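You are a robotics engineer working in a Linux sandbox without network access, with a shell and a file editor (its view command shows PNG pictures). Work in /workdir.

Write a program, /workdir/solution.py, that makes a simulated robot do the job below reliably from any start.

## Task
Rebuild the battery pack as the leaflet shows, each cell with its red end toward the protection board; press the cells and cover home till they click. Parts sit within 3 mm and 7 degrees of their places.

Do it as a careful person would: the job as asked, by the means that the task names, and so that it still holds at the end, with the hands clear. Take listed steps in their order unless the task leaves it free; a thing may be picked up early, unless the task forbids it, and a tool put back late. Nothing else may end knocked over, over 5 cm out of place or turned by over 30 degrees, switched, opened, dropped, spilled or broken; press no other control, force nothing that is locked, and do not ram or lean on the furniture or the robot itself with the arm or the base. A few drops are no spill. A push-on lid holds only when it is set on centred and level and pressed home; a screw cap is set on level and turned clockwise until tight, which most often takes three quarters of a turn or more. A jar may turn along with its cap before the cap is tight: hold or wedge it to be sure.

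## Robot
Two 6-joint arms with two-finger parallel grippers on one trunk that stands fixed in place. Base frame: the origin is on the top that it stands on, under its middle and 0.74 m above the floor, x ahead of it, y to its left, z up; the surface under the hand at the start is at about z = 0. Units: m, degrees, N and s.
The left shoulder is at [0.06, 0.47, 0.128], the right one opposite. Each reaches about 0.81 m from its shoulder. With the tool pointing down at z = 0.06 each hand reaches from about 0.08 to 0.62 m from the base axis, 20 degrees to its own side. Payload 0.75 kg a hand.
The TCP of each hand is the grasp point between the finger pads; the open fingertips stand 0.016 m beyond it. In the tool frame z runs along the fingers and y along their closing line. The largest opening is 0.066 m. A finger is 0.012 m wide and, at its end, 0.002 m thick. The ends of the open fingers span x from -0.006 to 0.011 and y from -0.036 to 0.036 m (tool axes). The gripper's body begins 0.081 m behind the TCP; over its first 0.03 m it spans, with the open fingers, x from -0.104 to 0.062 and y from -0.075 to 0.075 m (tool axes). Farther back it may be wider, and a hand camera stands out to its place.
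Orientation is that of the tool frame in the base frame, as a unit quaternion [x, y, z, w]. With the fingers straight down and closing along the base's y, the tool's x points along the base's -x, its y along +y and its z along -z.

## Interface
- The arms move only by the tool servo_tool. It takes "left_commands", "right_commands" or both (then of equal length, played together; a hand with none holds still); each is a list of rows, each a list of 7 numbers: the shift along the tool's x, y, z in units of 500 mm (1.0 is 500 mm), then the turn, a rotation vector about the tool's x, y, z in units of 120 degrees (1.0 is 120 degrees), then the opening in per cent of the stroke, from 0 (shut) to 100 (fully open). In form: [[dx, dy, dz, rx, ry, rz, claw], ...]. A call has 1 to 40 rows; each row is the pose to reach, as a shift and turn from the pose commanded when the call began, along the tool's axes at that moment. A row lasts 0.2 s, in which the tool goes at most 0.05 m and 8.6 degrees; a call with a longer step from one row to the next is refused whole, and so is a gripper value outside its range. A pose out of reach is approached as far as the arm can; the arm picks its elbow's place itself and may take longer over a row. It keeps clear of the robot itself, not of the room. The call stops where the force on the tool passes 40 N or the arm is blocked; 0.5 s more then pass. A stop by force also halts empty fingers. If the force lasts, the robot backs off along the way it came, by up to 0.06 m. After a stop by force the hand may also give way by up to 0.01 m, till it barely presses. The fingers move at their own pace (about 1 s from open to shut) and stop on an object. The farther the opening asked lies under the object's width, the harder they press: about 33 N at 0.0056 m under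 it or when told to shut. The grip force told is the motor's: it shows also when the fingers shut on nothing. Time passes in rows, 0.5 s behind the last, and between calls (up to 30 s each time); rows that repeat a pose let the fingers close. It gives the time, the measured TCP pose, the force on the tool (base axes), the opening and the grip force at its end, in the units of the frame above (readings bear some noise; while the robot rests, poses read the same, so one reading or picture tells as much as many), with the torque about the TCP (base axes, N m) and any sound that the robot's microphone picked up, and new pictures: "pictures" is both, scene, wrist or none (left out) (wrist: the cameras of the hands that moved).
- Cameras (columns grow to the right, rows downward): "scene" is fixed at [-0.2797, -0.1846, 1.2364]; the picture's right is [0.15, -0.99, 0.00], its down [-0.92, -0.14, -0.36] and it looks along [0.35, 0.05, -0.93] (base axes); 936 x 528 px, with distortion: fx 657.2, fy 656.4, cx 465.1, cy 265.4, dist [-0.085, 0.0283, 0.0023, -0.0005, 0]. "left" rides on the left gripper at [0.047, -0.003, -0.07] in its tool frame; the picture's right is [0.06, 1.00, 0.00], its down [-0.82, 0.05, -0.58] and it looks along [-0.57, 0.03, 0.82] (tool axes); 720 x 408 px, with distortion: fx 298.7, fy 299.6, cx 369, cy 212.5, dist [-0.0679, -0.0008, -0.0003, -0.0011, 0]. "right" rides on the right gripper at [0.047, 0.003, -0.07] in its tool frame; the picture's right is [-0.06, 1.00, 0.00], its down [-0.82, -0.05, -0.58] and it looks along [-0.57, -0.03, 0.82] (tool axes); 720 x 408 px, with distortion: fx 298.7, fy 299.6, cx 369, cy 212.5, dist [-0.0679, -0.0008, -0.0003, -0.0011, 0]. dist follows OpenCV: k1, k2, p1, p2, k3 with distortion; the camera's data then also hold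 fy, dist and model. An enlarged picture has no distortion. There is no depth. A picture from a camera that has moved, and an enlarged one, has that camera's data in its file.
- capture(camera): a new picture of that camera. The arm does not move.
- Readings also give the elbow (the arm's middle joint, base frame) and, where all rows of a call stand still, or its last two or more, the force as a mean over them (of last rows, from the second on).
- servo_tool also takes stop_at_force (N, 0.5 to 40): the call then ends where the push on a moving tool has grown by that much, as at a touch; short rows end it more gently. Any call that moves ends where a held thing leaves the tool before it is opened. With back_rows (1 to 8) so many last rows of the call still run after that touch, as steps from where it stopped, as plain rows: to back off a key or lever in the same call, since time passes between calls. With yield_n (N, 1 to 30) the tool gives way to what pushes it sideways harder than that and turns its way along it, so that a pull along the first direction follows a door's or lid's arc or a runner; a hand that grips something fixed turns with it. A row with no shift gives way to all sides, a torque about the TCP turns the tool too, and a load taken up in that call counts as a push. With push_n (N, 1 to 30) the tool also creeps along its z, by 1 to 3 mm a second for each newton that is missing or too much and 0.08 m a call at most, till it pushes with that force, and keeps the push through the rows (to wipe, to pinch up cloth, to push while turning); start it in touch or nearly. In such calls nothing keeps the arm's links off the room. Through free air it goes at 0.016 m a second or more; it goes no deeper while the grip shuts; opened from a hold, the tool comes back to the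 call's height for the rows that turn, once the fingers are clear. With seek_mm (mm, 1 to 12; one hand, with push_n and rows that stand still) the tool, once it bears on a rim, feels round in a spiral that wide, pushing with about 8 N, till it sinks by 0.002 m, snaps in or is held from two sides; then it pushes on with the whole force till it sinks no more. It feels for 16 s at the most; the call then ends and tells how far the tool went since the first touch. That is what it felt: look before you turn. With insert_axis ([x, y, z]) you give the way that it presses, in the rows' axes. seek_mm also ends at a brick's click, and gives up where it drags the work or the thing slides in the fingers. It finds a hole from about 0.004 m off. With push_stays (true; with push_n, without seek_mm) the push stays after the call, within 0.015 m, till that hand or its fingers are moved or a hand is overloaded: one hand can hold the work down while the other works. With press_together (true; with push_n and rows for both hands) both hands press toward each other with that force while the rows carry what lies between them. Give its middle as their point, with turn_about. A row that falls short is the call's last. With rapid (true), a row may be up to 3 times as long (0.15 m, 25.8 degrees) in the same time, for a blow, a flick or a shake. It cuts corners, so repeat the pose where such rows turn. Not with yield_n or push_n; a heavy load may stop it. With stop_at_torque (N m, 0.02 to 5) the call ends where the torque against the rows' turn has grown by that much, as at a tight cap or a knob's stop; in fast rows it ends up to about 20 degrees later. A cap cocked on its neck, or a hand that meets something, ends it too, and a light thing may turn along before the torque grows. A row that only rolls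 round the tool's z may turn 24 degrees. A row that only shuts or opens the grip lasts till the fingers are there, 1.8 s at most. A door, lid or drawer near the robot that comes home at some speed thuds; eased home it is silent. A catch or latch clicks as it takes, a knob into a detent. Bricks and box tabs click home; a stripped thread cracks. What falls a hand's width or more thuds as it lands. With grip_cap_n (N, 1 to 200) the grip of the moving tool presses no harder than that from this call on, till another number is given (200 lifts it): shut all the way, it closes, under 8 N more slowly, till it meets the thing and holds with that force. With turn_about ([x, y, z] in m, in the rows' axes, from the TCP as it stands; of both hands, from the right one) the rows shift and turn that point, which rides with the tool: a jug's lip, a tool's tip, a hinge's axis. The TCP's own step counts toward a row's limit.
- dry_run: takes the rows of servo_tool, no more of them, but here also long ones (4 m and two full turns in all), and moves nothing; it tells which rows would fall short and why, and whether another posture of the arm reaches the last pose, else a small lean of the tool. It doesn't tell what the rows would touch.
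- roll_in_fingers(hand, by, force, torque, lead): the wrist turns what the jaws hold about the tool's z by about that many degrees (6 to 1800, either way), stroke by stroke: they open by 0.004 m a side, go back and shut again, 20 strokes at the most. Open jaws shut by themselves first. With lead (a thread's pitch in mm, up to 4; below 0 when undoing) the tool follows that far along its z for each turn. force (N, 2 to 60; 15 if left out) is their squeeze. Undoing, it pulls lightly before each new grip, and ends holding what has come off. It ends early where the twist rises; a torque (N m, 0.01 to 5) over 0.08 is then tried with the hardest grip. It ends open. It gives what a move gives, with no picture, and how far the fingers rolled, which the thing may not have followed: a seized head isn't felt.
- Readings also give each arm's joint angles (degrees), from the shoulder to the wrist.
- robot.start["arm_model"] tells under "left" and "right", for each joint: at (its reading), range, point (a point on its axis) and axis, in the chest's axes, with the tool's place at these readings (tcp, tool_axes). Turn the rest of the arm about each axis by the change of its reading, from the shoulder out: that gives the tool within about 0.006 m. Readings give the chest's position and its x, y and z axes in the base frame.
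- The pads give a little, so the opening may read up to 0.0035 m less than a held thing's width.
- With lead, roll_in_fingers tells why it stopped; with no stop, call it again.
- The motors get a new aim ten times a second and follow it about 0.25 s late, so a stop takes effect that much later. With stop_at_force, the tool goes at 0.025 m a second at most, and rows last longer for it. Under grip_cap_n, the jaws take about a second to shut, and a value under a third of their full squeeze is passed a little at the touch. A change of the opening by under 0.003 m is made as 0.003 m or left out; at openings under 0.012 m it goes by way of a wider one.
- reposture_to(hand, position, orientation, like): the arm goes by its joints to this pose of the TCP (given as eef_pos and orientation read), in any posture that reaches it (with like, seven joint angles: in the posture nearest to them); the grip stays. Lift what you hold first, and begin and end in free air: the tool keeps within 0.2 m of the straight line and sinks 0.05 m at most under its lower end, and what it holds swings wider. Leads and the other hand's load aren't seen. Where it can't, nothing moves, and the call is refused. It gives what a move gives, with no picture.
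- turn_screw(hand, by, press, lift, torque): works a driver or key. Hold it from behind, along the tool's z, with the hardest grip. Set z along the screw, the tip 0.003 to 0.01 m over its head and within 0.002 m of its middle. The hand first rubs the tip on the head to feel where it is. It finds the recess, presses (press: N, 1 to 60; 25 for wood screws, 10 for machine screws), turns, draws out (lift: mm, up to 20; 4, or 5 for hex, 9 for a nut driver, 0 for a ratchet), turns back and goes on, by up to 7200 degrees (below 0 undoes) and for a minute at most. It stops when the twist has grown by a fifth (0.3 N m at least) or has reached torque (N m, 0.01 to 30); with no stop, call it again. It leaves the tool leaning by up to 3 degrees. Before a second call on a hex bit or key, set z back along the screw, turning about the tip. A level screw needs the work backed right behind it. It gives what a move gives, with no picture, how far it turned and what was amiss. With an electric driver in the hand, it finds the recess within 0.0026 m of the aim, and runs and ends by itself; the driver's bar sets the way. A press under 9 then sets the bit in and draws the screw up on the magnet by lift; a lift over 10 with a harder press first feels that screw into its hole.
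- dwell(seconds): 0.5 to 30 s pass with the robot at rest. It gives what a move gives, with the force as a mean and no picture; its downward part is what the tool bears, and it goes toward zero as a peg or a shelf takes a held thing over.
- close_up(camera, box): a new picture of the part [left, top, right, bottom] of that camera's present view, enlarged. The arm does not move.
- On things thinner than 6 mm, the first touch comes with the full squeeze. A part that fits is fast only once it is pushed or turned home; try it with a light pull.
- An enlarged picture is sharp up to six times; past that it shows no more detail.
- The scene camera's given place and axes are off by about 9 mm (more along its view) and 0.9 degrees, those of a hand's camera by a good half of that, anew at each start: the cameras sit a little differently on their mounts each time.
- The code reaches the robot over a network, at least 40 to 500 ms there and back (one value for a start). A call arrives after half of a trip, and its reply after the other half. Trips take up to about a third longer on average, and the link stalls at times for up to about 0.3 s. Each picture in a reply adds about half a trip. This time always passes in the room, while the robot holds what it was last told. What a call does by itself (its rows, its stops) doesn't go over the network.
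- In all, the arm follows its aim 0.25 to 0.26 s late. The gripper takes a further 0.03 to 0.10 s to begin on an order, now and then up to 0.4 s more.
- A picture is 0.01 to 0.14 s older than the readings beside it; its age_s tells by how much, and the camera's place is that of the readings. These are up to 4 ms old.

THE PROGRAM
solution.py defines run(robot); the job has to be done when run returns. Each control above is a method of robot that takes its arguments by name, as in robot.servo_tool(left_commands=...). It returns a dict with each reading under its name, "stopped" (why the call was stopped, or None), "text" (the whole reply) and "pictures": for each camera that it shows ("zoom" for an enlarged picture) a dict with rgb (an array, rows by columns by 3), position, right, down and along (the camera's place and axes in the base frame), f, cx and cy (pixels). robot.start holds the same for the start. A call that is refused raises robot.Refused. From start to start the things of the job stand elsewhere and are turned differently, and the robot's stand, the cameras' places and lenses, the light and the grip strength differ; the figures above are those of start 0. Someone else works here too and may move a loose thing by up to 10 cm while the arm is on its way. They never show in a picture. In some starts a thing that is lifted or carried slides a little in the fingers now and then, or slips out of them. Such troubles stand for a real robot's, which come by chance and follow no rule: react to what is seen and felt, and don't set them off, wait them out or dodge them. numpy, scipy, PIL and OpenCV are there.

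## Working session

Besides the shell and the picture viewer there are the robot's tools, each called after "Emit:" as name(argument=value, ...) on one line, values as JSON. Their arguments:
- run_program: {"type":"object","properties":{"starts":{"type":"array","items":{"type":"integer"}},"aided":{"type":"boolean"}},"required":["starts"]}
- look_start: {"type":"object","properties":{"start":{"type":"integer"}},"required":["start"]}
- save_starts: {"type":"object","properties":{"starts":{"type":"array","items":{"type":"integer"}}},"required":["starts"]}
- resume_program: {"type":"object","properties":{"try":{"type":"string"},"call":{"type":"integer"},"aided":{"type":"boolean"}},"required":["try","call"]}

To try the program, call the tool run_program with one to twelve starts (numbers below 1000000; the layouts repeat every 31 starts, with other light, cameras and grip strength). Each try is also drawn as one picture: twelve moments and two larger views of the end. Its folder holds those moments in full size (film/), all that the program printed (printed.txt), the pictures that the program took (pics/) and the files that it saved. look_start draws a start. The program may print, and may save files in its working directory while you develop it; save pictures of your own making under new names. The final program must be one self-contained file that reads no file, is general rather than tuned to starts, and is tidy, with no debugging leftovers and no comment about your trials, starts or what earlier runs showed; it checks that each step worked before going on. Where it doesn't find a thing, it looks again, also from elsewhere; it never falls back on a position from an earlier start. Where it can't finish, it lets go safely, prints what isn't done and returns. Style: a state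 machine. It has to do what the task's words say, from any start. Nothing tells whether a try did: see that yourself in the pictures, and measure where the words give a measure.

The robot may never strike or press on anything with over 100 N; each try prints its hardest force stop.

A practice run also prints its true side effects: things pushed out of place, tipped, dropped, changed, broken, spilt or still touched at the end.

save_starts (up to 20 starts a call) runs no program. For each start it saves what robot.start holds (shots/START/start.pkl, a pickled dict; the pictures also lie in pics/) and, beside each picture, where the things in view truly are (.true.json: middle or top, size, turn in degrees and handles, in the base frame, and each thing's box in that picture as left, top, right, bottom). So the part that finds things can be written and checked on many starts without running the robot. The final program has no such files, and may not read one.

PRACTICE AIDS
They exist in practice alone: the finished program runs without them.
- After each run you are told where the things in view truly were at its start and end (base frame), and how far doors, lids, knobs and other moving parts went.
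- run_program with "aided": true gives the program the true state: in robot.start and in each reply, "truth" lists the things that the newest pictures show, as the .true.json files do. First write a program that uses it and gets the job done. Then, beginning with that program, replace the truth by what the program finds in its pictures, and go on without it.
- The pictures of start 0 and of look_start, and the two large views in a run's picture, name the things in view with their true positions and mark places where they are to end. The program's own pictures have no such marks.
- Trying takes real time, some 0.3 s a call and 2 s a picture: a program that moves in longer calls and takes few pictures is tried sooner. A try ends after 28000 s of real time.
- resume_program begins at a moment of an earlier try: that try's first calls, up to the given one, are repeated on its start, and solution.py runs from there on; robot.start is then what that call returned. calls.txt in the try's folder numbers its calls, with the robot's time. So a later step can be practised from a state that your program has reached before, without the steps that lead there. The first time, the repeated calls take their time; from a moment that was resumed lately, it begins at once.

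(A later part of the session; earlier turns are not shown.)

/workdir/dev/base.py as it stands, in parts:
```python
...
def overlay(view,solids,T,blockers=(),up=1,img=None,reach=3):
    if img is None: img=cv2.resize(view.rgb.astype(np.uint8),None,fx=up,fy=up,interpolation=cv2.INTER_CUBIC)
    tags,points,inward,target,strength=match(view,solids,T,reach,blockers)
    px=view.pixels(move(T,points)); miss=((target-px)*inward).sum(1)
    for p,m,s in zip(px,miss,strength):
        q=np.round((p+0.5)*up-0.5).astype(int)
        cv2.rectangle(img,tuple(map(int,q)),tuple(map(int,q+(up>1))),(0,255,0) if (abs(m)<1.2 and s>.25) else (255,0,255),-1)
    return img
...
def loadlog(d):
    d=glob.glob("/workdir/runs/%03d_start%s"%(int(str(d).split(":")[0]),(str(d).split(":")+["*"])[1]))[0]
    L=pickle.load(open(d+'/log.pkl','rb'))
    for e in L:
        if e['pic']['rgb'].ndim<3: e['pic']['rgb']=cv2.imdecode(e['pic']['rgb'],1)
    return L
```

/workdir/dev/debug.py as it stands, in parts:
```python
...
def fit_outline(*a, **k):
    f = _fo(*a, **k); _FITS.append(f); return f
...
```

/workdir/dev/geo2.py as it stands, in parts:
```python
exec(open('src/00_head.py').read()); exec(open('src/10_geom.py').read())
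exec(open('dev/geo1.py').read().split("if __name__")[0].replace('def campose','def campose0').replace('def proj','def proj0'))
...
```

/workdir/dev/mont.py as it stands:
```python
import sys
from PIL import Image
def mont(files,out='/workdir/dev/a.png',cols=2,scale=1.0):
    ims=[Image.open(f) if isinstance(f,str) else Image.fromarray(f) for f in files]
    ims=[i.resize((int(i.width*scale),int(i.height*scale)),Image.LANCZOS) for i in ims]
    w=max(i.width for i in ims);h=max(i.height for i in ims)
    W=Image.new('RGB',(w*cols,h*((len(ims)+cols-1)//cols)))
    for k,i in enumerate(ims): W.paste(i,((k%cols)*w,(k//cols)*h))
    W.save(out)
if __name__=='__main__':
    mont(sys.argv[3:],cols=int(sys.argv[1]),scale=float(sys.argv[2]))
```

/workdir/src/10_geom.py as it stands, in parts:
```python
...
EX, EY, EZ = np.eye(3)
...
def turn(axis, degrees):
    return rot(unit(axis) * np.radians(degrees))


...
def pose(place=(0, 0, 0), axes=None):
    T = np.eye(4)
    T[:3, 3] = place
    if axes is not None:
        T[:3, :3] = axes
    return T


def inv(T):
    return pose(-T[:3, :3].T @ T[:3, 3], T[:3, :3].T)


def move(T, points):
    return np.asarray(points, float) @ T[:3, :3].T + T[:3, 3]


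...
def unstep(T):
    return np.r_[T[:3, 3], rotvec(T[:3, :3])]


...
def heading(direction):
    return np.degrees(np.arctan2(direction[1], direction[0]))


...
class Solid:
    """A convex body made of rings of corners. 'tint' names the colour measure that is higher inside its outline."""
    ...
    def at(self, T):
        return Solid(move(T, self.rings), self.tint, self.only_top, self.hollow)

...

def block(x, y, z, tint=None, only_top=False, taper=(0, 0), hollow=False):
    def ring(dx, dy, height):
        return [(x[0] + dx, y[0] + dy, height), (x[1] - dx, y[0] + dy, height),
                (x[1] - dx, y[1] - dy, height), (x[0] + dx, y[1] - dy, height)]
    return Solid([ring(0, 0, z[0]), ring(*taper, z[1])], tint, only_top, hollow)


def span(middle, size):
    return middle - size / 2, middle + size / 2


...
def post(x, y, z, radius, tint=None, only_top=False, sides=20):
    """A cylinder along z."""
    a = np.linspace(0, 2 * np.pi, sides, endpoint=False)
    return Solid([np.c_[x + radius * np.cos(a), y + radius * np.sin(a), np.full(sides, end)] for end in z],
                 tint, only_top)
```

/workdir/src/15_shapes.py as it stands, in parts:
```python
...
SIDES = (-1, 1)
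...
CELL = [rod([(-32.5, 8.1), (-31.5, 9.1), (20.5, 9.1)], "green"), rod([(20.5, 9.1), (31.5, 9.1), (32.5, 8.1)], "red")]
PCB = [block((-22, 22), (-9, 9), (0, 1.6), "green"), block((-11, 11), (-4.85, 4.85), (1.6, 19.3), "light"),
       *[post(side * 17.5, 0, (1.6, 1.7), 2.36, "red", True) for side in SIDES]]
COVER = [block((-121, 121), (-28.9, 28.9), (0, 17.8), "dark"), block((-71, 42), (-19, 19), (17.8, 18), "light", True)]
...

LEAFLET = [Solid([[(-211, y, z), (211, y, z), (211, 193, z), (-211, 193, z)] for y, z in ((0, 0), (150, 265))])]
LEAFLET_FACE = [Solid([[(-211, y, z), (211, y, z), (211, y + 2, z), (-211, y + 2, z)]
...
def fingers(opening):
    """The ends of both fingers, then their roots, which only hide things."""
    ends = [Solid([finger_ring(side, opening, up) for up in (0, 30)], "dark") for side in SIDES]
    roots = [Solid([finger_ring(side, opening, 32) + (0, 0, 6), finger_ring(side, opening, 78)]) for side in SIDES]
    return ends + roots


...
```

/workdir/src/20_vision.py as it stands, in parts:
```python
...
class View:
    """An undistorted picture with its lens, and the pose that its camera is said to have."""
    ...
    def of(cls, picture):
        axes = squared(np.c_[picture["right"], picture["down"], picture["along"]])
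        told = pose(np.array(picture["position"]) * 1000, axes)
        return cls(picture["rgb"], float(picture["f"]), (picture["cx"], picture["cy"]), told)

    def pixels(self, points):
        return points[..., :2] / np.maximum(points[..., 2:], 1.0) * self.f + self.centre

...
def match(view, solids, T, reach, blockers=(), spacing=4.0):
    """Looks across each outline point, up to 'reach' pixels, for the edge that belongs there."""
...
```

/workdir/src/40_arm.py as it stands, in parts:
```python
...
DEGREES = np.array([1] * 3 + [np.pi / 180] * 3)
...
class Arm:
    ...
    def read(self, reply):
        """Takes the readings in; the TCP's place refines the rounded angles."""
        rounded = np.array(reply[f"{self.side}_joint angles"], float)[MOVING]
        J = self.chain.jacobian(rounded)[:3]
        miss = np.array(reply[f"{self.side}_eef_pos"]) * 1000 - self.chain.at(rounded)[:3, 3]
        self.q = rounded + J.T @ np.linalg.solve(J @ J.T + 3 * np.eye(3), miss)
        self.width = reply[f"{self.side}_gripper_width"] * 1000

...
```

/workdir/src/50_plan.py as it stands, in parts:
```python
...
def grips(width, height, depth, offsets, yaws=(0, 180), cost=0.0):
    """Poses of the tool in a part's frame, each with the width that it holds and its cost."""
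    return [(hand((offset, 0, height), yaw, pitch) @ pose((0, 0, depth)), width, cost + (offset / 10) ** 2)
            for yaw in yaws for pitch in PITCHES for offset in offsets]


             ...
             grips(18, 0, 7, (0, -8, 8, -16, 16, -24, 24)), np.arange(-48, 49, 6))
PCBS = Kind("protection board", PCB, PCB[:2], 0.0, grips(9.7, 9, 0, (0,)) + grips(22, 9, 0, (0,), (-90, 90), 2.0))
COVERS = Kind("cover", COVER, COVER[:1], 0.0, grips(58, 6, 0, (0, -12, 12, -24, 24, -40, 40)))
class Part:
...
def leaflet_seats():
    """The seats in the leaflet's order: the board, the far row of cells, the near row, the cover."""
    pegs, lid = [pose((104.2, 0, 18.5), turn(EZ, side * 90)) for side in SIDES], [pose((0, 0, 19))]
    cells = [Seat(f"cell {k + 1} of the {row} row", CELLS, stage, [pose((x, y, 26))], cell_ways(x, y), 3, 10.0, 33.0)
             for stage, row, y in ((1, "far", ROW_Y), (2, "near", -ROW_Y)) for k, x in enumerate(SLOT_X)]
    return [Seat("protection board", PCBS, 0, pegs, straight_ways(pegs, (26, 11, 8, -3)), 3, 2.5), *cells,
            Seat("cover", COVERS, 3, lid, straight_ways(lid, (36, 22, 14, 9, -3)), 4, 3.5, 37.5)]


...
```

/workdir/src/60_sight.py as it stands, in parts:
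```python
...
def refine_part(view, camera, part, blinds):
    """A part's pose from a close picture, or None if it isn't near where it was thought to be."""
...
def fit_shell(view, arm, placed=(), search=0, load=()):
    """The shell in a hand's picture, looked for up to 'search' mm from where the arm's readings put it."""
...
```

View /workdir/dev/a.png

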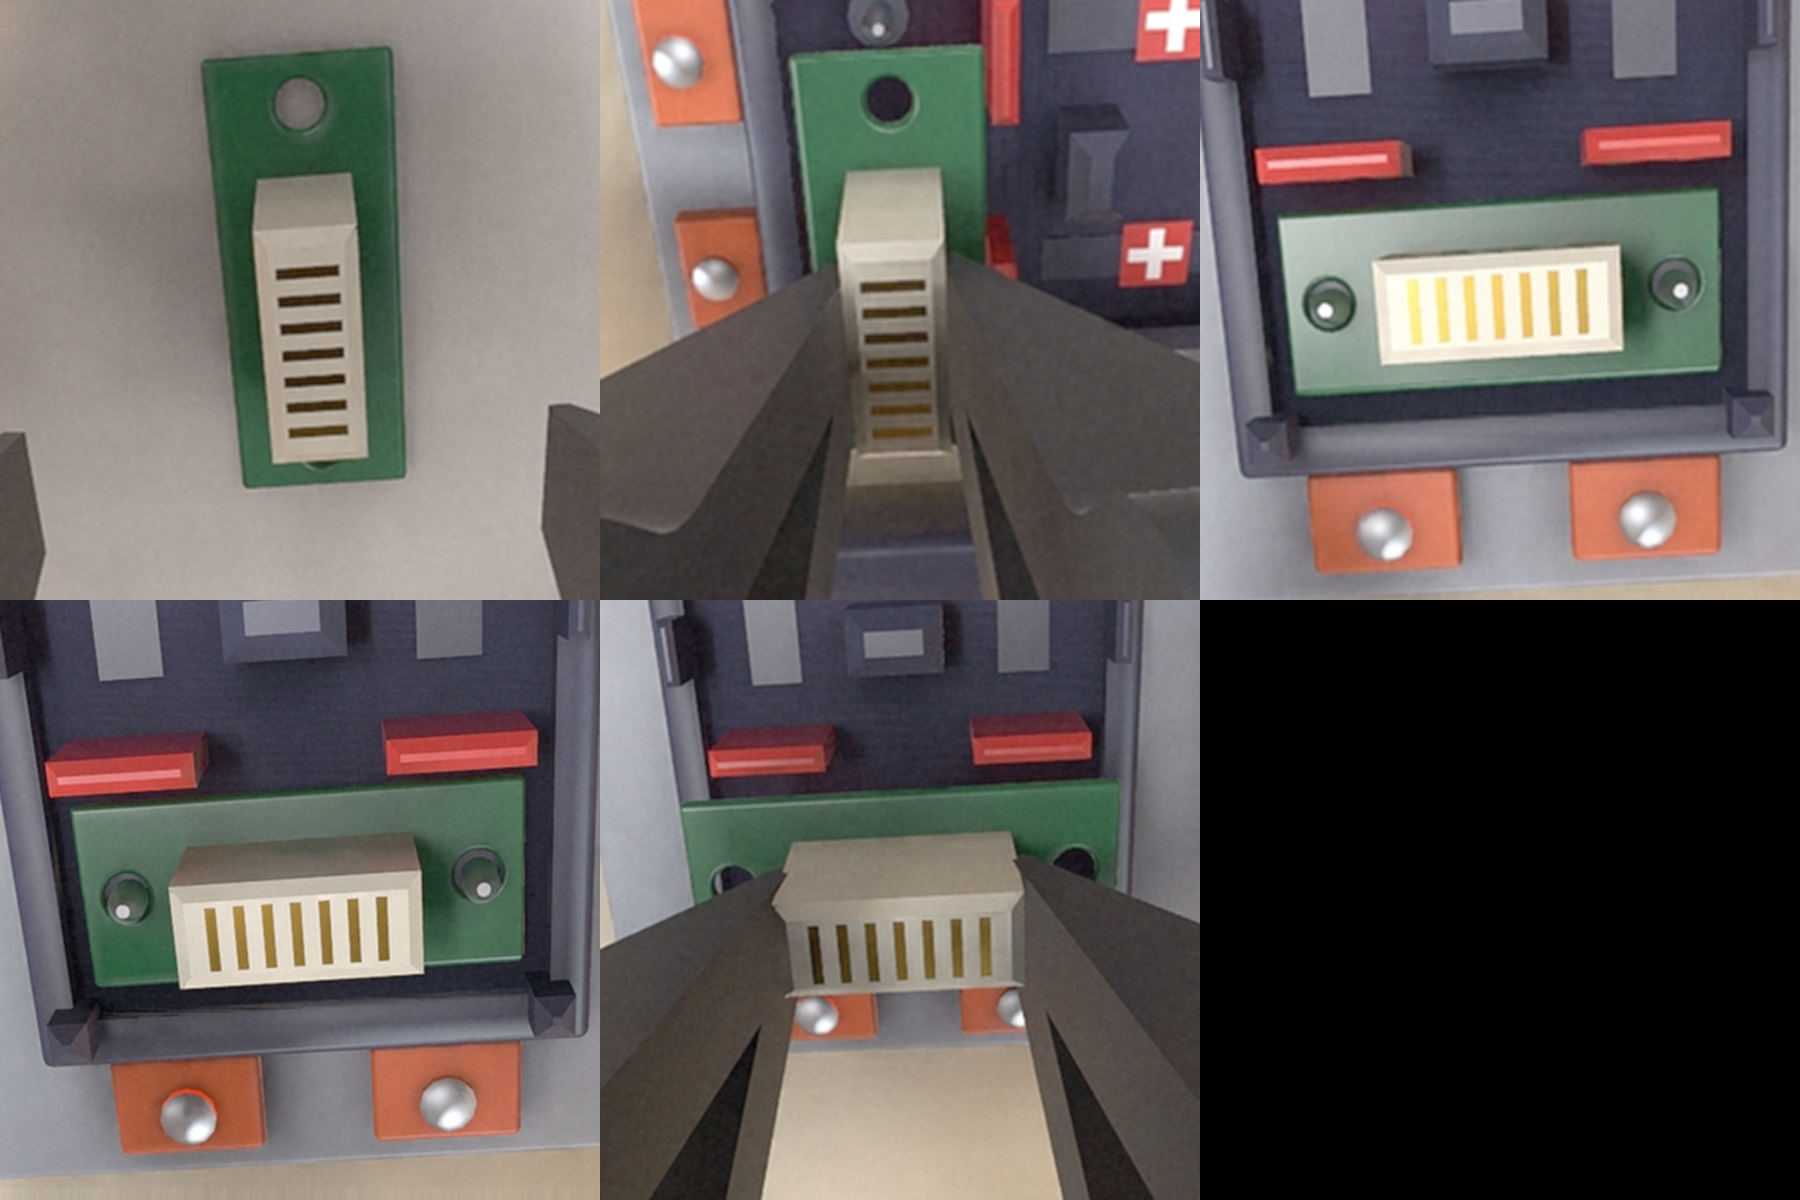

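```bash
cd /workdir/dev; cat > t23.py <<'E'
from base import *
from scipy.optimize import minimize
D=[]
class A:
    def __init__(s,e): s.e=e; s.mount=e['mount']; s.width=e['w']
    def camera(s): return s.e['tool']@s.mount
    def blinds(s): return [x.at(inv(s.mount)) for x in fingers(s.width)]
for run,ids in (('14',(13,15,17)),('15:0',(14,17,18,20,21,24)),('15:13',())):
    L=loadlog(run)
    if not ids: ids=[i for i,e in enumerate(L) if e['name']=='check' and e['part'][0][0]=='p']
    for i in ids:
        e=L[i]; v=View.of(e['pic']); a=A(e); cam=a.camera()
        P=e['part'][1] if e['name']!='check' else pose((104.2,0,18.5),turn(EZ,-90))
        if abs(P[0,3]-104)<4: cam=inv(fit_shell(v,a).T); P=pose((104.2,0,18.5),turn(EZ,-90))
        else: P=refine_part(v,cam,Part(PCBS,P),a.blinds()); P=pose(P[:3,3],turn(EZ,heading(P[:3,0])))
        D.append((run,i,v,cam,P,a.blinds()))
def model(p):
    L,W,l,w,h,c,th=p
    return [block((-L,L),(-W,W),(0,th),'green'),Solid([block((-l+d,l-d),(-w+d,w-d),(z,z+1)).rings[0] for d,z in ((0,th),(0,h-c),(c,h))],'light'),*[post(s*17.5,0,(th,th+.1),2.36,'red',True) for s in SIDES]]
def report(sol,doubt):
    for run,i,v,cam,P,b in D:
        f=fit_outline([v],sol,inv(cam)@P,doubt,[2,1.5,1,.7],b,spacing=2); print(run,i,'%.2f'%f.support,unstep(inv(P)@cam@f.T)/DEGREES,[round(f.found[f.owner==k].mean(),2) for k in (0,1)])
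report(PCB,[3]*6)
p=np.array([22,9,11,4.6,19.6,1.0,1.6])
for it in range(3):
    sol=model(p); Ts=[fit_outline([v],sol,inv(cam)@P,[3,3,.05 if abs(P[0,3]-104)<4 else 2,.02,.02,3],[2,1.5,1],b,spacing=2).T for run,i,v,cam,P,b in D]
    def cost(p):
        sol=model(p); t=0
        for (run,i,v,cam,P,b),T in zip(D,Ts):
            s=v.f/np.linalg.norm(T[:3,3]); tags,pts,inw,tg,st=match(v,sol,T,s*1.0,b,3); m=((tg-v.pixels(move(T,pts)))*inw).sum(1)/s
            t-=(st*np.exp(-(m/.35)**2)).mean()
        return t/len(D)
    r=minimize(cost,p,method='Powell',options=dict(xtol=.02,maxfev=200,direc=np.eye(7)*.15),bounds=[(21,23),(8,10),(10,12),(4,5.5),(18,21.5),(.3,2.5),(1,2.2)]); p=r.x; print(p,r.fun)
report(model(p),[3]*6)
ims=[]
for k in (0,4,5):
    run,i,v,cam,P,b=D[k]; T=Ts[k]; img=overlay(v,model(p),T,b,up=2); c=(v.pixels(move(T,(0,0,8)))*2); r=int(56*v.f/np.linalg.norm(T[:3,3]))
    ims.append(cv2.resize(cv2.getRectSubPix(img,(2*r,2*r),tuple(map(float,c))),(620,620)))
mont(ims,cols=3)
E
python t23.py
```

```text
14 13 0.97 [-0.    0.    0.01 -1.19  0.03 -0.  ] [np.float64(1.0), np.float64(0.93)]
14 15 0.87 [ 0.   -0.   -0.    0.78 -0.07 -0.  ] [np.float64(0.99), np.float64(0.67)]
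14 17 0.83 [ 0.29 -0.04 -0.82  1.43 -0.3  -0.21] [np.float64(1.0), np.float64(0.64)]
15:0 14 0.88 [-0.   -0.    0.01  0.89 -0.09  0.  ] [np.float64(1.0), np.float64(0.68)]
15:0 17 0.82 [ 0.07 -0.38 -1.86 -5.62  0.43  0.38] [np.float64(1.0), np.float64(0.59)]
15:0 18 0.76 [ 0.12  0.18 -0.97  2.71  0.52  0.4 ] [np.float64(0.82), np.float64(0.66)]
15:0 20 0.83 [-0.5  -0.43 -1.72 -5.42  0.37  0.2 ] [np.float64(1.0), np.float64(0.6)]
15:0 21 0.76 [-0.44  0.15 -1.11  2.48  0.4   0.01] [np.float64(0.82), np.float64(0.66)]
15:0 24 0.76 [-0.44  0.12 -0.95  2.74  0.47  0.21] [np.float64(0.81), np.float64(0.66)]
15:13 16 0.83 [-0.24  0.38 -0.58  1.24  0.06 -0.  ] [np.float64(1.0), np.float64(0.64)]
[21.87  8.9  11.04  4.55 19.79  0.95  1.68] -0.7401785091634693
[21.84  8.86 11.03  4.5  19.78  0.91  1.65] -0.7835627625770201
[21.85  8.86 11.03  4.46 19.66  0.87  1.56] -0.7909811299875233
14 13 0.99 [-0.41  0.14  1.37 -0.    0.33  0.05] [np.float64(1.0), np.float64(1.0)]
14 15 0.97 [-0.35 -0.02  1.39 -0.03  0.17  0.01] [np.float64(0.99), np.float64(0.99)]
14 17 0.88 [ 0.23 -0.14 -0.01  0.06 -0.14 -0.04] [np.float64(1.0), np.float64(0.78)]
15:0 14 0.99 [-0.45  0.01  1.5   0.02  0.24 -0.03] [np.float64(1.0), np.float64(1.0)]
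15:0 17 0.92 [ 0.07 -0.51 -0.14  0.39  0.6   0.36] [np.float64(1.0), np.float64(0.79)]
15:0 18 0.87 [ 0.12 -0.24 -0.28  0.35  0.48  0.36] [np.float64(0.99), np.float64(0.66)]
15:0 20 0.87 [-0.45 -0.56  0.07  0.37  0.33  0.1 ] [np.float64(1.0), np.float64(0.67)]
15:0 21 0.85 [-0.46 -0.34 -0.25  0.06  0.45 -0.18] [np.float64(0.99), np.float64(0.65)]
15:0 24 0.86 [-0.45 -0.28 -0.23  0.45  0.45  0.12] [np.float64(0.99), np.float64(0.66)]
15:13 16 0.83 [-0.23  0.23  0.64 -0.14 -0.   -0.06] [np.float64(1.0), np.float64(0.66)]
```

View /workdir/dev/a.png

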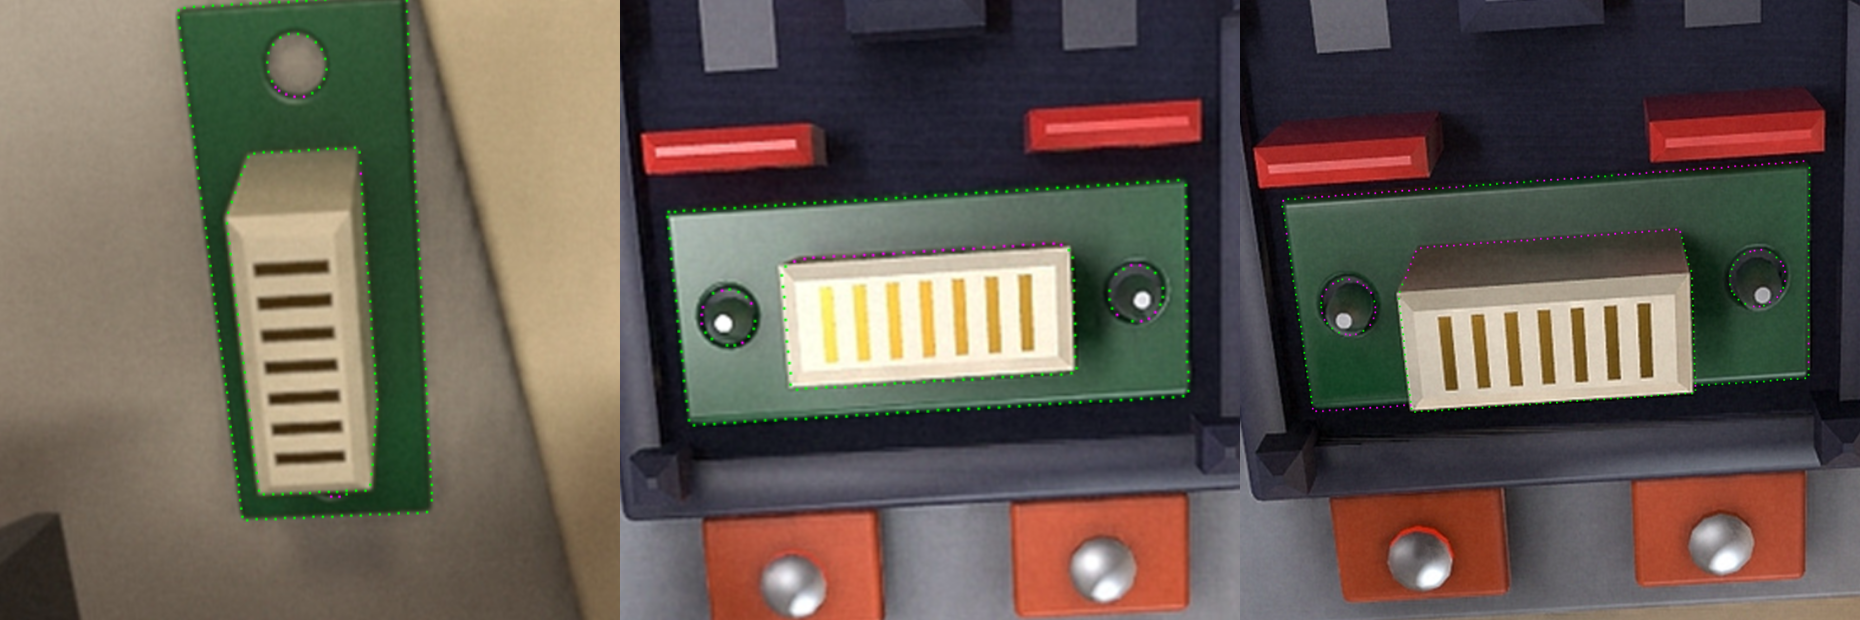

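```bash
cd /workdir; python - <<'E'
exec(open('/dev/stdin').read()) if 0 else None
def sub(p,old,new):
    s=open(p).read(); assert s.count(old)==1,(p,old,s.count(old)); open(p,'w').write(s.replace(old,new))
sub('src/15_shapes.py','''PCB = [block((-22, 22), (-9, 9), (0, 1.6), "green"), block((-11, 11), (-4.85, 4.85), (1.6, 19.3), "light"),
''','''PCB = [block((-21.95, 21.95), (-8.92, 8.92), (0, 1.6), "green"),
       Solid([rectangle((-x, x), (-y, y), z) for x, y, z in ((11.07, 4.48, 1.6), (11.07, 4.48, 18.85), (10.2, 3.6, 19.75))],
             "light"),
''')
s=open('src/10_geom.py').read(); i=s.index('def block('); j=s.index('def span')
open('src/10_geom.py','w').write(s[:i]+'''def rectangle(x, y, z):
    return [(x[0], y[0], z), (x[1], y[0], z), (x[1], y[1], z), (x[0], y[1], z)]


def block(x, y, z, tint=None, only_top=False, hollow=False):
    return Solid([rectangle(x, y, height) for height in z], tint, only_top, hollow)


'''+s[j:])
s=open('src/15_shapes.py').read(); i=s.index('LEAFLET = '); j=s.index('TRAY = ')
open('src/15_shapes.py','w').write(s[:i]+'''LEAFLET = [Solid([rectangle((-211, 211), (y, 193), z) for y, z in ((0, 0), (150, 265))])]
LEAFLET_FACE = [Solid([rectangle((-211, 211), (y, y + 2), z) for y, z in ((2, 2), (151, 263.5))], "light")]
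'''+s[j:])
sub('src/50_plan.py','grips(9.7, 9, 0, (0,))','grips(9, 9, 0, (0,))')
sub('src/50_plan.py','(104.2, 0, 18.5)','(104.1, 0, 18)')
E
cat > dev/sub.py <<'E'
def sub(p,old,new):
    p='/workdir/'+p; s=open(p).read(); assert s.count(old)==1,(p,old,s.count(old)); open(p,'w').write(s.replace(old,new))
def between(p,a,b,new):
    p='/workdir/'+p; s=open(p).read(); i=s.index(a); j=s.index(b,i) if b else len(s); open(p,'w').write(s[:i]+new+s[j:])
E
cut -c1-190 runs/015_start0/log.txt | sed -n '200,2000p' | grep -v "glide True\|settle True\|bear \|pic \|^> \(grasp\|carry\|approach\)\|width" | sed -n '12,200p'
```

```text
   fit_shell [ 0.3  0.3  0.2 -0.  -0.1 -0.1] 1.00/379
> lay call 182
      grip True 29.00 28.90 (103.8 -0.2 26.4|t8)
> check call 188
   fit_shell [ 0.2  0.5  0.2 -0.   0.4 -0.1] 0.94/764
   find_seated False protection board (103.8 0.5 17.0|y-90.0 p-0.4 r-5.3) 0.83/524
   refine_part (103.8 0.5 16.9|y-89.9 p-0.4 r-5.4) 0.84/350
> choose call 191
   plan protection board right 2.13 (103.8 0.5 16.9|y-89.9 p-0.4 r-5.4) (104.6 0.4 25.8|t5) try 7
   refine_part (104.4 0.9 17.8|y-90.0 p-0.4 r2.6) 0.75/475
   plan right 2.66 (104.0 0.9 26.8|t5)
      grip True 0 20.80 (103.8 -0.4 26.0|t6)
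   refine_held (2.0 0.2 23.3|y-89.4 p0.1 r-8.3) 0.96/197
   fit_shell [ 0.   0.3  0.2 -0.  -0.1 -0.1] 0.99/372
> lay call 202
      grip True 29.00 28.90 (103.8 -1.0 26.3|t8)
> check call 208
   fit_shell [ 0.1  0.2  0.2 -0.1  0.4 -0.1] 0.94/762
   find_seated False protection board (103.8 -0.2 16.9|y-89.9 p-0.4 r-5.5) 0.84/522
   refine_part (103.8 -0.2 16.8|y-89.9 p-0.3 r-5.6) 0.84/347
> choose call 211
   plan protection board right 2.14 (103.8 -0.2 16.8|y-89.9 p-0.3 r-5.6) (104.7 -0.3 25.7|t6) try 8
   refine_part (104.6 0.0 17.8|y-89.7 p-0.5 r2.7) 0.79/531
   plan right 2.66 (104.2 -0.1 26.8|t5)
      grip True 0 20.80 (104.9 -0.4 25.8|t5)
   refine_held (3.2 0.0 23.0|y-89.2 p-1.5 r-8.1) 0.89/243
   fit_shell [ 0.1  0.2  0.1  0.1 -0.1 -0. ] 1.00/376
> lay call 222
      grip True 29.00 28.90 (106.1 0.7 26.4|t8)
> check call 229
   fit_shell [ 0.2  0.5  0.  -0.2  0.5 -0.1] 0.94/762
   find_seated True protection board (104.2 0.2 17.2|y-89.1 p-0.6 r1.5) 0.86/517
> choose call 232
   plan cell 3 of the far row left 0.44 (-180.2 76.0 14.1|y-0.3 p-0.0 r-0.0) (-180.2 76.0 7.1|t0) try 1
   refine_part (-181.2 74.7 16.3|y0.0 p-0.8 r0.0) 0.85/246
   plan left 0.63 (-181.3 74.7 9.3|t1)
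      grip True 0 17.00 (-181.7 74.4 9.8|t1)
   refine_held (1.4 0.0 10.6|y-179.9 p0.7 r0.0) 0.90/125
   fit_shell [ 0.3 -0.2 -0.2 -0.3  0.1  0. ] 0.89/304
> lay call 246
      settle False [ 0.3 -0.1 -1.5] 0.38
      grip True 25.00 24.80 (-83.6 15.4 21.8|t0)
> press call 256
   ! call 262 left None ['heard: snap'] [-0.9  1.  15.6]
> choose call 265
   plan cell 2 of the far row left 0.44 (-180.2 0.6 14.1|y-179.9 p-0.0 r0.0) (-180.2 0.6 7.1|t0) try 1
   refine_part (-179.6 -0.3 16.3|y180.0 p-0.6 r-0.0) 0.83/247
   plan left 0.63 (-179.5 -0.3 9.3|t1)
      grip True 0 17.00 (-179.4 -0.7 8.8|t1)
   refine_held (2.7 -0.1 9.4|y-179.3 p1.8 r0.0) 1.00/124
   fit_shell [ 0.3  0.1  0.2 -0.1 -0.   0.2] 0.95/332
> lay call 277
      grip True 25.00 24.80 (-13.4 15.1 23.9|t2)
> press call 285
   ! call 291 left None ['heard: snap'] [-0.8 -1.  11.2]
> choose call 294
   plan cell 1 of the far row right 1.25 (46.9 -114.8 14.1|y-26.3 p0.0 r-0.0) (46.4 -115.9 8.2|t12) try 1
   refine_part (46.2 -114.5 14.9|y-26.6 p0.5 r0.0) 0.99/238
   plan right 1.16 (45.6 -115.8 8.0|t12)
      grip True 0 17.00 (45.9 -116.1 8.3|t12)
   refine_held (4.0 0.1 8.3|y0.3 p0.8 r0.0) 0.80/88
   fit_shell [-1.  -0.3 -0.1 -0.3  0.3  0.1] 0.79/472
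> lay call 309
      grip True 25.00 24.80 (56.2 14.3 25.9|t1)
> press call 319
   ! call 325 right None ['heard: snap'] [-0.4 -0.8  8.8]
> choose call 328
   plan cell 2 of the near row right 1.25 (-49.9 -81.7 14.1|y179.8 p0.0 r0.0) (-49.9 -83.0 8.2|t12) try 1
   refine_part (-52.1 -82.7 11.8|y179.4 p1.4 r0.0) 0.90/229
   plan right 3.91 (-52.2 -83.3 8.9|t12)
      settle False [ 1.1 -0.5 -0.5] 0.32
      grip True 0 17.00 (-52.6 -83.5 8.5|t12)
   refine_held (1.8 0.1 11.9|y-179.8 p6.4 r0.0) 0.84/120
   fit_shell [-0.   0.3 -0.   0.4  0.  -0.1] 0.89/396
> lay call 346
      settle False [-2.2  0.4  2. ] 0.81
      grip True 25.00 24.80 (-12.1 -15.3 24.1|t7)
> press call 356
   ! call 362 right None ['heard: snap'] [ 1.8 -0.1 15.2]
> choose call 365
   plan cell 1 of the near row right 7.11 (135.5 -206.6 9.1|y161.0 p0.0 r0.0) (135.1 -208.0 6.5|t30) try 1
   refine_part (136.8 -206.0 11.1|y161.2 p-0.6 r0.0) 0.87/241
   plan right 5.18 (136.1 -208.4 6.7|t30)
   ! call 374 right None [] [  5.7 -13.6  17.1]
   ! call 375 right None [] [  8.6 -15.3  19.6]
      settle False [1.3 2.2 0.5] 0.61
      grip True 0 17.00 (134.6 -210.4 5.4|t30)
   refine_held (2.4 0.2 12.4|y-178.7 p-2.9 r-0.0) 0.81/122
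   fit_shell [-0.   0.3  0.7 -0.5  0.1  0.2] 0.83/434
> lay call 381
      grip True 25.00 24.80 (54.9 -14.7 27.1|t3)
> press call 391
   ! call 396 right None ['heard: snap'] [-0.3  1.2  8.5]
   ! call 398 right stopped in row 3 (right hand): the held thing left the tool; the commanded pose is now the measured one ['stopped in row 3 (right hand): the held thing left the tool; the
> choose call 399
   plan cell 3 of the near row left 9.25 (-124.9 -159.8 7.6|y-169.6 p-0.7 r0.0) (-116.9 -159.3 5.9|t30) try 1
   refine_part (-124.3 -159.8 10.9|y-169.1 p-1.2 r0.0) 0.91/239
   plan left 5.71 (-123.8 -162.3 6.6|t30)
      settle False [-0.7  2.8  1.5] 0.34
      grip True 0 17.00 (-122.4 -163.2 6.3|t30)
   refine_held (2.6 0.2 11.6|y-179.9 p0.6 r0.0) 0.72/127
   fit_shell [ 0.4  0.2  0.1 -0.2 -0.4 -0.1] 0.86/401
> lay call 416
      settle False [ 0.4  0.8 -0.4] 0.20
      settle False [0.8 0.3 0.3] 0.14
      grip True 25.00 24.80 (-80.5 -15.2 24.1|t1)
> press call 428
   ! call 435 left None ['heard: snap'] [-0.3  2.7  4.7]
> choose call 438
   plan cover right 0.00 (20.2 88.9 4.7|y0.4 p0.0 r-0.1) (20.2 88.9 10.7|t0) try 1
> inspect call 438
   fit_shell [-0.1  0.3  0.5  0.1  0.3 -0. ] 0.91/749
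   find_seated False protection board (103.7 0.2 17.9|y-89.9 p-0.0 r0.1) 0.24/113
   fit_shell [-0.3  0.3  0.2 -0.3 -0.1 -0. ] 0.93/630
   find_seated True protection board (104.4 0.1 17.4|y-89.6 p-0.0 r1.0) 0.76/180
   find_seated True cell 1 of the far row (56.0 14.9 27.4|y-0.0 p0.0 r0.0) 0.99/99
   find_seated False cell 2 of the far row (-13.0 15.0 26.0|y0.0 p0.0 r-0.0) 0.00/0
   fit_shell [-0.2 -0.1 -0.2  0.1  0.1 -0.1] 0.88/761
   find_seated True cell 2 of the far row (-13.0 15.0 26.4|y0.7 p0.1 r-0.1) 1.00/126
   find_seated True cell 3 of the far row (-82.0 15.0 26.7|y-0.2 p0.2 r0.1) 0.96/45
   find_seated True cell 1 of the near row (55.4 -14.7 26.9|y0.5 p-0.2 r0.1) 0.80/98
   find_seated True cell 2 of the near row (-13.0 -14.9 26.6|y-0.4 p0.1 r0.2) 0.94/126
   find_seated True cell 3 of the near row (-82.0 -14.5 27.5|y-0.0 p0.3 r0.1) 0.98/50
   refine_part (18.3 89.2 4.5|y0.0 p-0.0 r6.6) 0.78/648
   plan right 0.78 (18.3 88.5 10.4|t7)
      grip True 0 57.50 (18.5 89.1 10.1|t7)
   refine_held (1.4 -0.5 22.3|y180.0 p0.8 r1.5) 0.78/831
> lay call 463
      settle False [-0.3  0.1 -1.3] 0.19
      settle False [ 0.4 -0.6  0.6] 0.12
      settle False [ 1.1 -0.6 -0.2] 0.27
      grip True 65.00 64.80 (-1.4 -0.1 28.1|t2)
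> press call 476
   ! call 482 right None ['heard: snap'] [-1.1 -1.  16.7]
> choose call 485
   plan cover right 0.78 (18.3 89.2 4.5|y0.0 p-0.0 r6.6) (18.3 88.5 10.4|t7) try 1
> finish call 485
cpu {'begin': 0, 'survey': 3, 'calibrate': 7, 'search': 0, 'choose': 11, 'approach': 5, 'grasp': 1, 'carry': 2, 'lay': 1, 'check': 1, 'press': 0, 'inspect': 0, 'finish': 0}
```

```bash
cd /workdir; sed -n '/^> grasp call 36[89]/,/^> carry/p;/^> grasp call 37[0-2]/,/^> carry/p' runs/015_start0/log.txt | cut -c1-200 | head -14; grep -B8 -A4 "call 398" runs/015_start0/log.txt | cut -c1-330; echo; cut -c1-250 runs/015_start13/log.txt | grep -v "glide True\|settle True\|bear \|pic \|^> \(grasp\|carry\|approach\|lay\)\|width\|fingertips" | sed -n '1,8p;22,200p'
```

```text
> grasp call 369
      glide True (140.0 -198.9 21.8|t30) [ 0.9 -0.1 -2.2] [1.7 0.3 2.4]
      settle True [ 0.2 -0.3 -0. ] 0.49
      glide True (137.3 -206.1 7.3|t30) [1.2 2.2 0.6] [ 3.7 -4.1 12. ]
   ! call 374 right None [] [  5.7 -13.6  17.1]
   ! call 375 right None [] [  8.6 -15.3  19.6]
      settle False [1.3 2.2 0.5] 0.61
      grip True 0 17.00 (134.6 -210.4 5.4|t30)
      glide True (136.5 -213.0 47.9|t30) [ 1.9 -2.7 -2.6] [ 0.7 -0.2 -4.7]
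   width 17.00 held (3.8 -0.0 8.7|y-179.6 p-0.5 r0.0)
> carry call 377
      glide True (55.8 -14.4 55.5|t3) [ 0.8  0.3 -1.6] [-0.7  0.3 -3.6]
> press call 391
      settle True [-0.5  0.4  1.3] 0.39
      glide True (54.8 -13.5 39.1|t0) [-1.3  1.   0.8] [-0.8 -0.5  1.8]
      bear [-0.   0.6  0.4 -0.2 -0.   0. ] 9 (54.8 -13.5 39.1|t0) [-0.8 -0.5  1.8]
      bear [-0.   1.   0.6 -0.3 -0.1  0. ] 15 (54.7 -14.8 37.2|t0) [-0.4  1.4  6.4]
   ! call 396 right None ['heard: snap'] [-0.3  1.2  8.5]
      bear [-0.   1.3  0.9 -0.3 -0.1  0. ] 21 (54.7 -15.0 33.7|t0) [-0.3  1.2  8.5]
   ! call 398 right stopped in row 3 (right hand): the held thing left the tool; the commanded pose is now the measured one ['stopped in row 3 (right hand): the held thing left the tool; the commanded pose is now the measured one'] [ 0.   0.1 -0.6]
      glide True (56.2 -14.9 57.0|t0) [0.5 0.4 2.2] [ 0.   0.5 -3.7]
> choose call 399
   plan cell 3 of the near row left 9.25 (-124.9 -159.8 7.6|y-169.6 p-0.7 r0.0) (-116.9 -159.3 5.9|t30) try 1
> approach call 399

> begin call 0
   find_shell (-87.4 -4.1 1359.9|y-26.2 p9.4 r18.4) 0.83/629 0.46/633 0.39/621
> survey call 3
   find_fixture (43.9 148.5 -0.3|y-2.8 p-0.0 r0.1) 1.00/279
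   find_fixture (-375.1 104.9 -0.0|y0.1 p0.0 r0.0) 0.44/187
   loose ce(167.9 -133.0 9.1|y-88.5 p0.0 r-0.0) ce(-33.6 -167.3 9.1|y-9.6 p0.0 r-0.0) ce(-50.6 -81.8 14.1|y-179.7 p0.0 r0.0) ce(-131.1 -81.1 14.1|y172.8 p-0.0 r0.0) ce(-179.6 75.7 14.1|y0.0 p0.0 r0.0) ce(-232.1 -4.0 9.1|y-95.3 p0.0 r0.0) co(20.0 88.4
> calibrate call 5
   fit_shell [-1.2 -7.1 -1.2  0.4 -2.9  1. ] 0.94/558
   loose ce(167.9 -133.0 9.1|y-88.5 p0.0 r-0.0) ce(-33.6 -167.3 9.1|y-9.6 p0.0 r-0.0) ce(-50.6 -81.8 14.1|y-179.7 p0.0 r0.0) ce(-131.1 -81.1 14.1|y172.8 p-0.0 r0.0) ce(-179.6 75.7 14.1|y0.0 p0.0 r0.0) ce(-232.1 -4.0 9.1|y-95.3 p0.0 r0.0) co(20.0 88.4
> choose call 41
   plan protection board right 0.02 (230.4 -81.4 -0.0|y141.8 p0.0 r0.0) (230.4 -81.4 9.0|t0) try 1
   refine_part (226.8 -84.7 3.2|y144.9 p7.0 r4.7) 1.00/367
   plan right 1.07 (228.1 -84.7 12.1|t8)
      grip True 0 8.00 (226.7 -84.5 12.5|t8)
   refine_held (3.5 0.1 26.4|y-179.4 p1.2 r-0.4) 0.82/150
   fit_shell [-0.2 -0.6  0.2 -0.2  0.1  0.1] 0.67/649
   refine_held (3.8 0.0 24.9|y-179.7 p-0.3 r0.6) 0.92/155
   fit_shell [-0.5 -0.1  0.1 -0.5  0.3  0.1] 0.87/658
      settle False [-1.4  0.2  1. ] 0.43
      grip True 16.70 16.80 (105.6 0.2 23.9|t1)
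> check call 71
   fit_shell [-0.1 -0.4 -0.6  0.2  0.1 -0. ] 0.88/761
   find_seated True protection board (104.6 0.2 18.0|y-90.1 p0.0 r1.3) 0.84/517
> choose call 74
   plan cell 1 of the far row left 0.44 (-179.6 75.7 14.1|y0.0 p0.0 r0.0) (-179.6 75.7 7.1|t0) try 1
   refine_part (-179.7 75.1 14.7|y-0.1 p0.1 r-0.1) 0.99/271
   plan left 0.50 (-179.7 75.1 7.7|t0)
      grip True 0 17.20 (-179.4 74.7 7.1|t0)
   refine_held (2.6 0.1 8.9|y179.9 p4.5 r0.0) 0.83/146
   fit_shell [ 0.6  0.6  0.1 -0.1  0.2 -0.1] 0.88/322
      settle False [4.2 1.5 7. ] 1.30
      settle False [-0.1 -1.1  1.6] 0.21
      grip True 25.00 25.20 (57.5 16.6 25.8|t8)
> press call 105
      settle False [1.  0.2 2.4] 0.31
   ! call 117 left None ['heard: snap'] [-3.3  7.5  9.3]
> choose call 120
   plan cell 3 of the far row left 0.44 (-50.6 -81.8 14.1|y-179.7 p0.0 r0.0) (-50.6 -81.8 7.1|t0) try 1
   refine_part (-49.3 -82.0 15.9|y-180.0 p-1.1 r0.0) 0.98/289
   plan left 0.59 (-49.2 -82.0 8.9|t1)
      settle False [-0.9 -1.1  0. ] 0.29
      settle False [-1.   0.2 -1.6] 0.20
      grip True 0 17.20 (-50.0 -82.2 7.3|t1)
   refine_held (2.9 0.0 8.3|y-179.9 p3.6 r0.0) 0.93/147
   fit_shell [ 0.4  0.  -0.2  0.3  0.   0.1] 0.86/298
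      settle False [-0.3 -0.7 -0. ] 0.23
      grip True 25.00 25.20 (-80.5 14.1 20.7|t3)
> press call 148
   ! call 156 left None ['heard: snap'] [ 1.4 -0.9  5.6]
> choose call 159
   plan cell 2 of the far row right 0.44 (167.9 -133.0 9.1|y-88.5 p0.0 r-0.0) (167.9 -133.0 2.1|t0) try 1
   refine_part (163.6 -136.8 14.0|y-86.3 p-6.4 r0.1) 0.95/238
   plan right 0.88 (163.6 -137.0 7.0|t2)
      settle False [ 0.9 -0.9 -2.6] 0.59
      grip True 0 17.00 (163.2 -137.5 5.8|t2)
   refine_held (3.6 0.1 6.8|y179.9 p9.6 r-0.1) 0.97/135
   fit_shell [ 0.5  0.6 -0.1 -0.1 -0.3  0.1] 0.87/437
      settle False [ 0.8 -1.2 -1.6] 0.32
      grip True 25.00 25.00 (-10.6 16.0 25.8|t9)
> press call 186
   ! call 191 right None ['heard: snap'] [-3.  -3.   5.4]
> choose call 194
   plan cell 3 of the near row left 1.08 (-232.1 -4.0 9.1|y-95.3 p0.0 r0.0) (-232.9 -11.9 2.1|t0) try 1
   refine_part (-231.4 -4.5 9.5|y-95.9 p0.7 r-0.0) 0.96/285
   plan left 1.38 (-232.2 -12.5 3.6|t1)
      settle False [1.3 1.  1.7] 0.53
      grip True 0 17.80 (-228.3 -12.0 5.5|t1)
   refine_held (10.5 0.1 11.3|y179.1 p3.4 r-0.0) 1.00/171
   fit_shell [ 0.4  0.2  0.9  0.2  0.1 -0.1] 0.88/311
      settle False [ 0.4  0.4 -1.1] 0.38
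      settle False [ 0.3 -0.4 -1.1] 0.56
      grip True 25.00 25.20 (-73.0 -15.1 26.3|t3)
> press call 219
   ! call 225 left None ['heard: snap'] [ 1.5 -1.7 11.1]
> choose call 228
   plan cell 2 of the near row left 1.08 (-131.1 -81.1 14.1|y172.8 p-0.0 r0.0) (-139.1 -80.1 7.1|t0) try 1
   refine_part (-130.0 -81.6 15.9|y175.0 p-1.6 r-0.0) 0.97/296
   plan left 1.28 (-137.8 -80.9 8.7|t2)
      grip True 0 17.00 (-137.9 -81.4 7.2|t2)
   refine_held (11.6 0.1 7.4|y179.8 p1.9 r0.0) 0.98/173
   fit_shell [ 0.6  0.2  0.6  0.2 -0.  -0. ] 0.82/494
      grip True 25.00 25.00 (-3.7 -13.5 27.7|t2)
> press call 250
   ! call 258 left None [] [-1.1  0.5 25. ]
   ! call 259 left None [] [-2.9  6.  25.1]
   ! call 260 left None [] [-3.2  4.8 31.9]
   ! call 261 left None [] [ 0.  -2.5 39.4]
> check call 263
   fit_shell [ 0.2  0.2  0.2 -0.1 -0.1  0.1] 0.93/670
   find_seated True cell 2 of the near row (-13.8 -15.2 25.5|y-0.4 p1.1 r0.1) 0.62/272
> press call 266
   ! call 276 left None [] [-3.1  5.6 26.1]
   ! call 277 left None [] [-2.4  4.6 31.9]
> check call 279
   fit_shell [ 0.3  0.   0.2 -0.1 -0.1  0.1] 0.91/663
   find_seated False cell 2 of the near row (-13.8 -15.3 25.6|y-0.1 p0.9 r0.0) 0.58/266
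   refine_part (-12.0 -14.7 36.0|y0.6 p10.6 r-0.1) 0.82/235
> choose call 282
   plan cell 2 of the near row right 0.47 (-12.0 -14.7 36.0|y0.6 p10.6 r0.0) (-11.7 -14.7 29.0|t3) try 2
   refine_part (-13.2 -13.5 34.9|y1.4 p8.1 r-0.1) 0.84/235
   plan right 0.86 (-13.2 -13.5 27.9|t0)
      settle False [-1.6 -0.4  0.7] 0.61
      grip True 0 17.20 (-14.9 -14.1 28.6|t0)
   refine_held (1.2 0.2 10.9|y-179.3 p-8.8 r-0.0) 0.96/121
   fit_shell [0.2 0.9 0.2 0.1 0.1 0. ] 0.87/503
      settle False [ 0.6 -0.2  1.1] 0.39
      grip True 25.00 25.00 (-15.9 -14.0 25.3|t9)
> press call 307
   ! call 312 right None ['heard: snap'] [-1.1 -1.4 15.3]
> choose call 315
   plan cell 1 of the near row left 2.55 (-33.6 -167.3 9.1|y-9.6 p0.0 r-0.0) (-33.8 -168.8 4.3|t18) try 1
   refine_part (-32.3 -167.2 8.7|y-11.2 p-1.3 r-0.0) 0.91/264
   plan left 3.72 (-40.5 -167.1 4.1|t18)
      settle False [-0.3  2.2  1.4] 0.30
      grip True 0 17.20 (-40.7 -164.5 4.4|t18)
   refine_held (11.5 -0.0 10.2|y0.5 p-2.1 r-0.0) 0.82/120
   fit_shell [-0.2  1.2 -0.  -0.2  0.6  0.1] 0.83/319
      settle False [ 0.1 -0.5 -1.7] 0.19
      grip True 25.00 25.20 (45.9 -14.5 29.0|t3)
> press call 340
   ! call 346 left None ['heard: snap'] [-0.7  2.5 13.2]
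> choose call 349
   plan cover right 0.00 (20.0 88.4 4.7|y0.3 p-0.3 r-0.1) (20.1 88.4 10.7|t0) try 1
> inspect call 349
   fit_shell [ 0.3  0.7  0.6 -0.1  0.2  0. ] 0.89/886
   find_seated False protection board (104.2 -0.0 18.4|y-90.0 p0.0 r-0.0) 0.15/124
   fit_shell [-0.1  0.  -0.8  0.  -0.   0.1] 0.89/625
   find_seated True protection board (104.2 0.0 18.6|y-90.1 p0.2 r0.4) 0.63/177
   find_seated True cell 1 of the far row (56.0 14.8 28.2|y-0.9 p-0.4 r-0.0) 1.00/102
   find_seated False cell 2 of the far row (-13.0 15.0 26.0|y0.0 p0.0 r-0.0) 0.00/0
   fit_shell [ 0.4  0.8 -0.   0.1  0.2 -0. ] 0.85/769
   find_seated True cell 2 of the far row (-13.0 15.0 26.7|y-0.1 p0.1 r-0.1) 1.00/129
   find_seated True cell 3 of the far row (-82.0 15.0 26.8|y-0.2 p0.2 r-0.0) 0.91/44
   find_seated True cell 1 of the near row (55.3 -14.5 27.2|y-0.2 p-0.1 r0.1) 0.81/99
   find_seated True cell 2 of the near row (-13.0 -14.8 26.5|y-0.2 p-0.1 r0.1) 0.74/128
   find_seated False cell 3 of the near row (-82.0 -14.9 27.0|y0.1 p0.2 r0.1) 0.56/48
   fit_shell [-0.   2.1  1.   0.2  0.3 -0. ] 0.90/785
   find_seated True cell 3 of the near row (-82.2 -15.3 26.6|y-0.2 p0.2 r-0.1) 0.93/122
   refine_part (29.6 82.5 7.4|y-0.4 p-2.0 r8.4) 0.64/665 0.52/701 0.59/635
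   plan right 1.67 (29.8 81.6 13.4|t9)
      settle False [-0.2  0.  -1.7] 0.50
      grip True 0 58.00 (29.6 82.4 11.6|t8)
   refine_held (-1.4 -1.0 25.4|y179.7 p-1.5 r3.3) 0.73/770
      settle False [-0.5 -0.4  0.8] 0.63
   refine_held (-1.1 0.1 22.9|y-179.9 p2.6 r-2.5) 0.75/828
      settle False [-1.  -0.1  1.7] 0.50
   refine_held (-0.6 0.6 21.3|y179.7 p7.2 r-6.3) 0.72/843
      settle False [-0.2 -0.8  0.7] 0.35
      settle False [0.8 1.4 2. ] 0.31
   ! call 421 right None [] [ 2.7 -0.2 22.4]
   refine_held (-0.0 0.9 19.1|y179.8 p11.5 r-9.8) 0.71/858
      settle False [-0.3  1.1 -0.2] 0.10
      settle False [0.  1.2 2.2] 0.34
   ! call 439 right None [] [ 3.3  0.8 21.9]
   refine_held (-0.2 0.7 15.4|y179.3 p17.4 r-4.5) 0.64/885 0.63/929 0.64/936 0.65/885 0.09/599 0.11/900
> recover call 443
   ! call 450 right None [] [ -5.2 -11.3  20. ]
      grip True 65.00 62.80 (175.0 -110.9 5.9|t18)
> survey call 451
   loose co(138.2 -145.3 0.2|y-135.8 p-0.3 r0.0)
> search call 454
   loose co(138.2 -145.3 0.2|y-135.8 p-0.3 r0.0)
> choose call 454
   plan cover right 0.88 (138.2 -145.3 0.2|y-135.8 p-0.3 r0.0) (138.3 -145.3 7.2|t8) try 6
> inspect call 454
   fit_shell [-0.7  0.7  0.9 -0.3 -0.1 -0.1] 0.90/799
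   refine_part (136.5 -146.6 2.9|y-135.7 p-1.0 r1.9) 0.74/591
   plan right 0.89 (136.2 -146.5 8.8|t7)
      settle False [ 1.1 -0.2 -1.6] 0.50
      settle False [-0.2  1.3 -0.8] 0.57
      grip True 0 57.40 (135.1 -146.0 7.9|t7)
   refine_held (2.5 0.1 21.3|y1.0 p8.0 r0.4) 0.79/754
      settle False [-0.5 -0.  -1.1] 0.22
      settle False [ 0.6  0.  -1.5] 0.55
      settle False [-0.7 -1.  -1.1] 0.16
      grip True 65.00 64.80 (-0.6 2.4 24.6|t8)
> press call 492
   ! call 499 right None ['heard: snap'] [-0.7 -2.1 18. ]
   ! call 500 right None [] [ 1.4  0.9 24.6]
> choose call 502
   plan cover right 0.89 (136.5 -146.6 2.9|y-135.7 p-1.0 r1.9) (136.2 -146.5 8.8|t7) try 6
> finish call 502
cpu {'begin': 0, 'survey': 2, 'calibrate': 7, 'search': 0, 'choose': 13, 'approach': 5, 'grasp': 0, 'carry': 2, 'lay': 1, 'check': 0, 'press': 1, 'inspect': 1, 'recover': 1, 'finish': 0}
```

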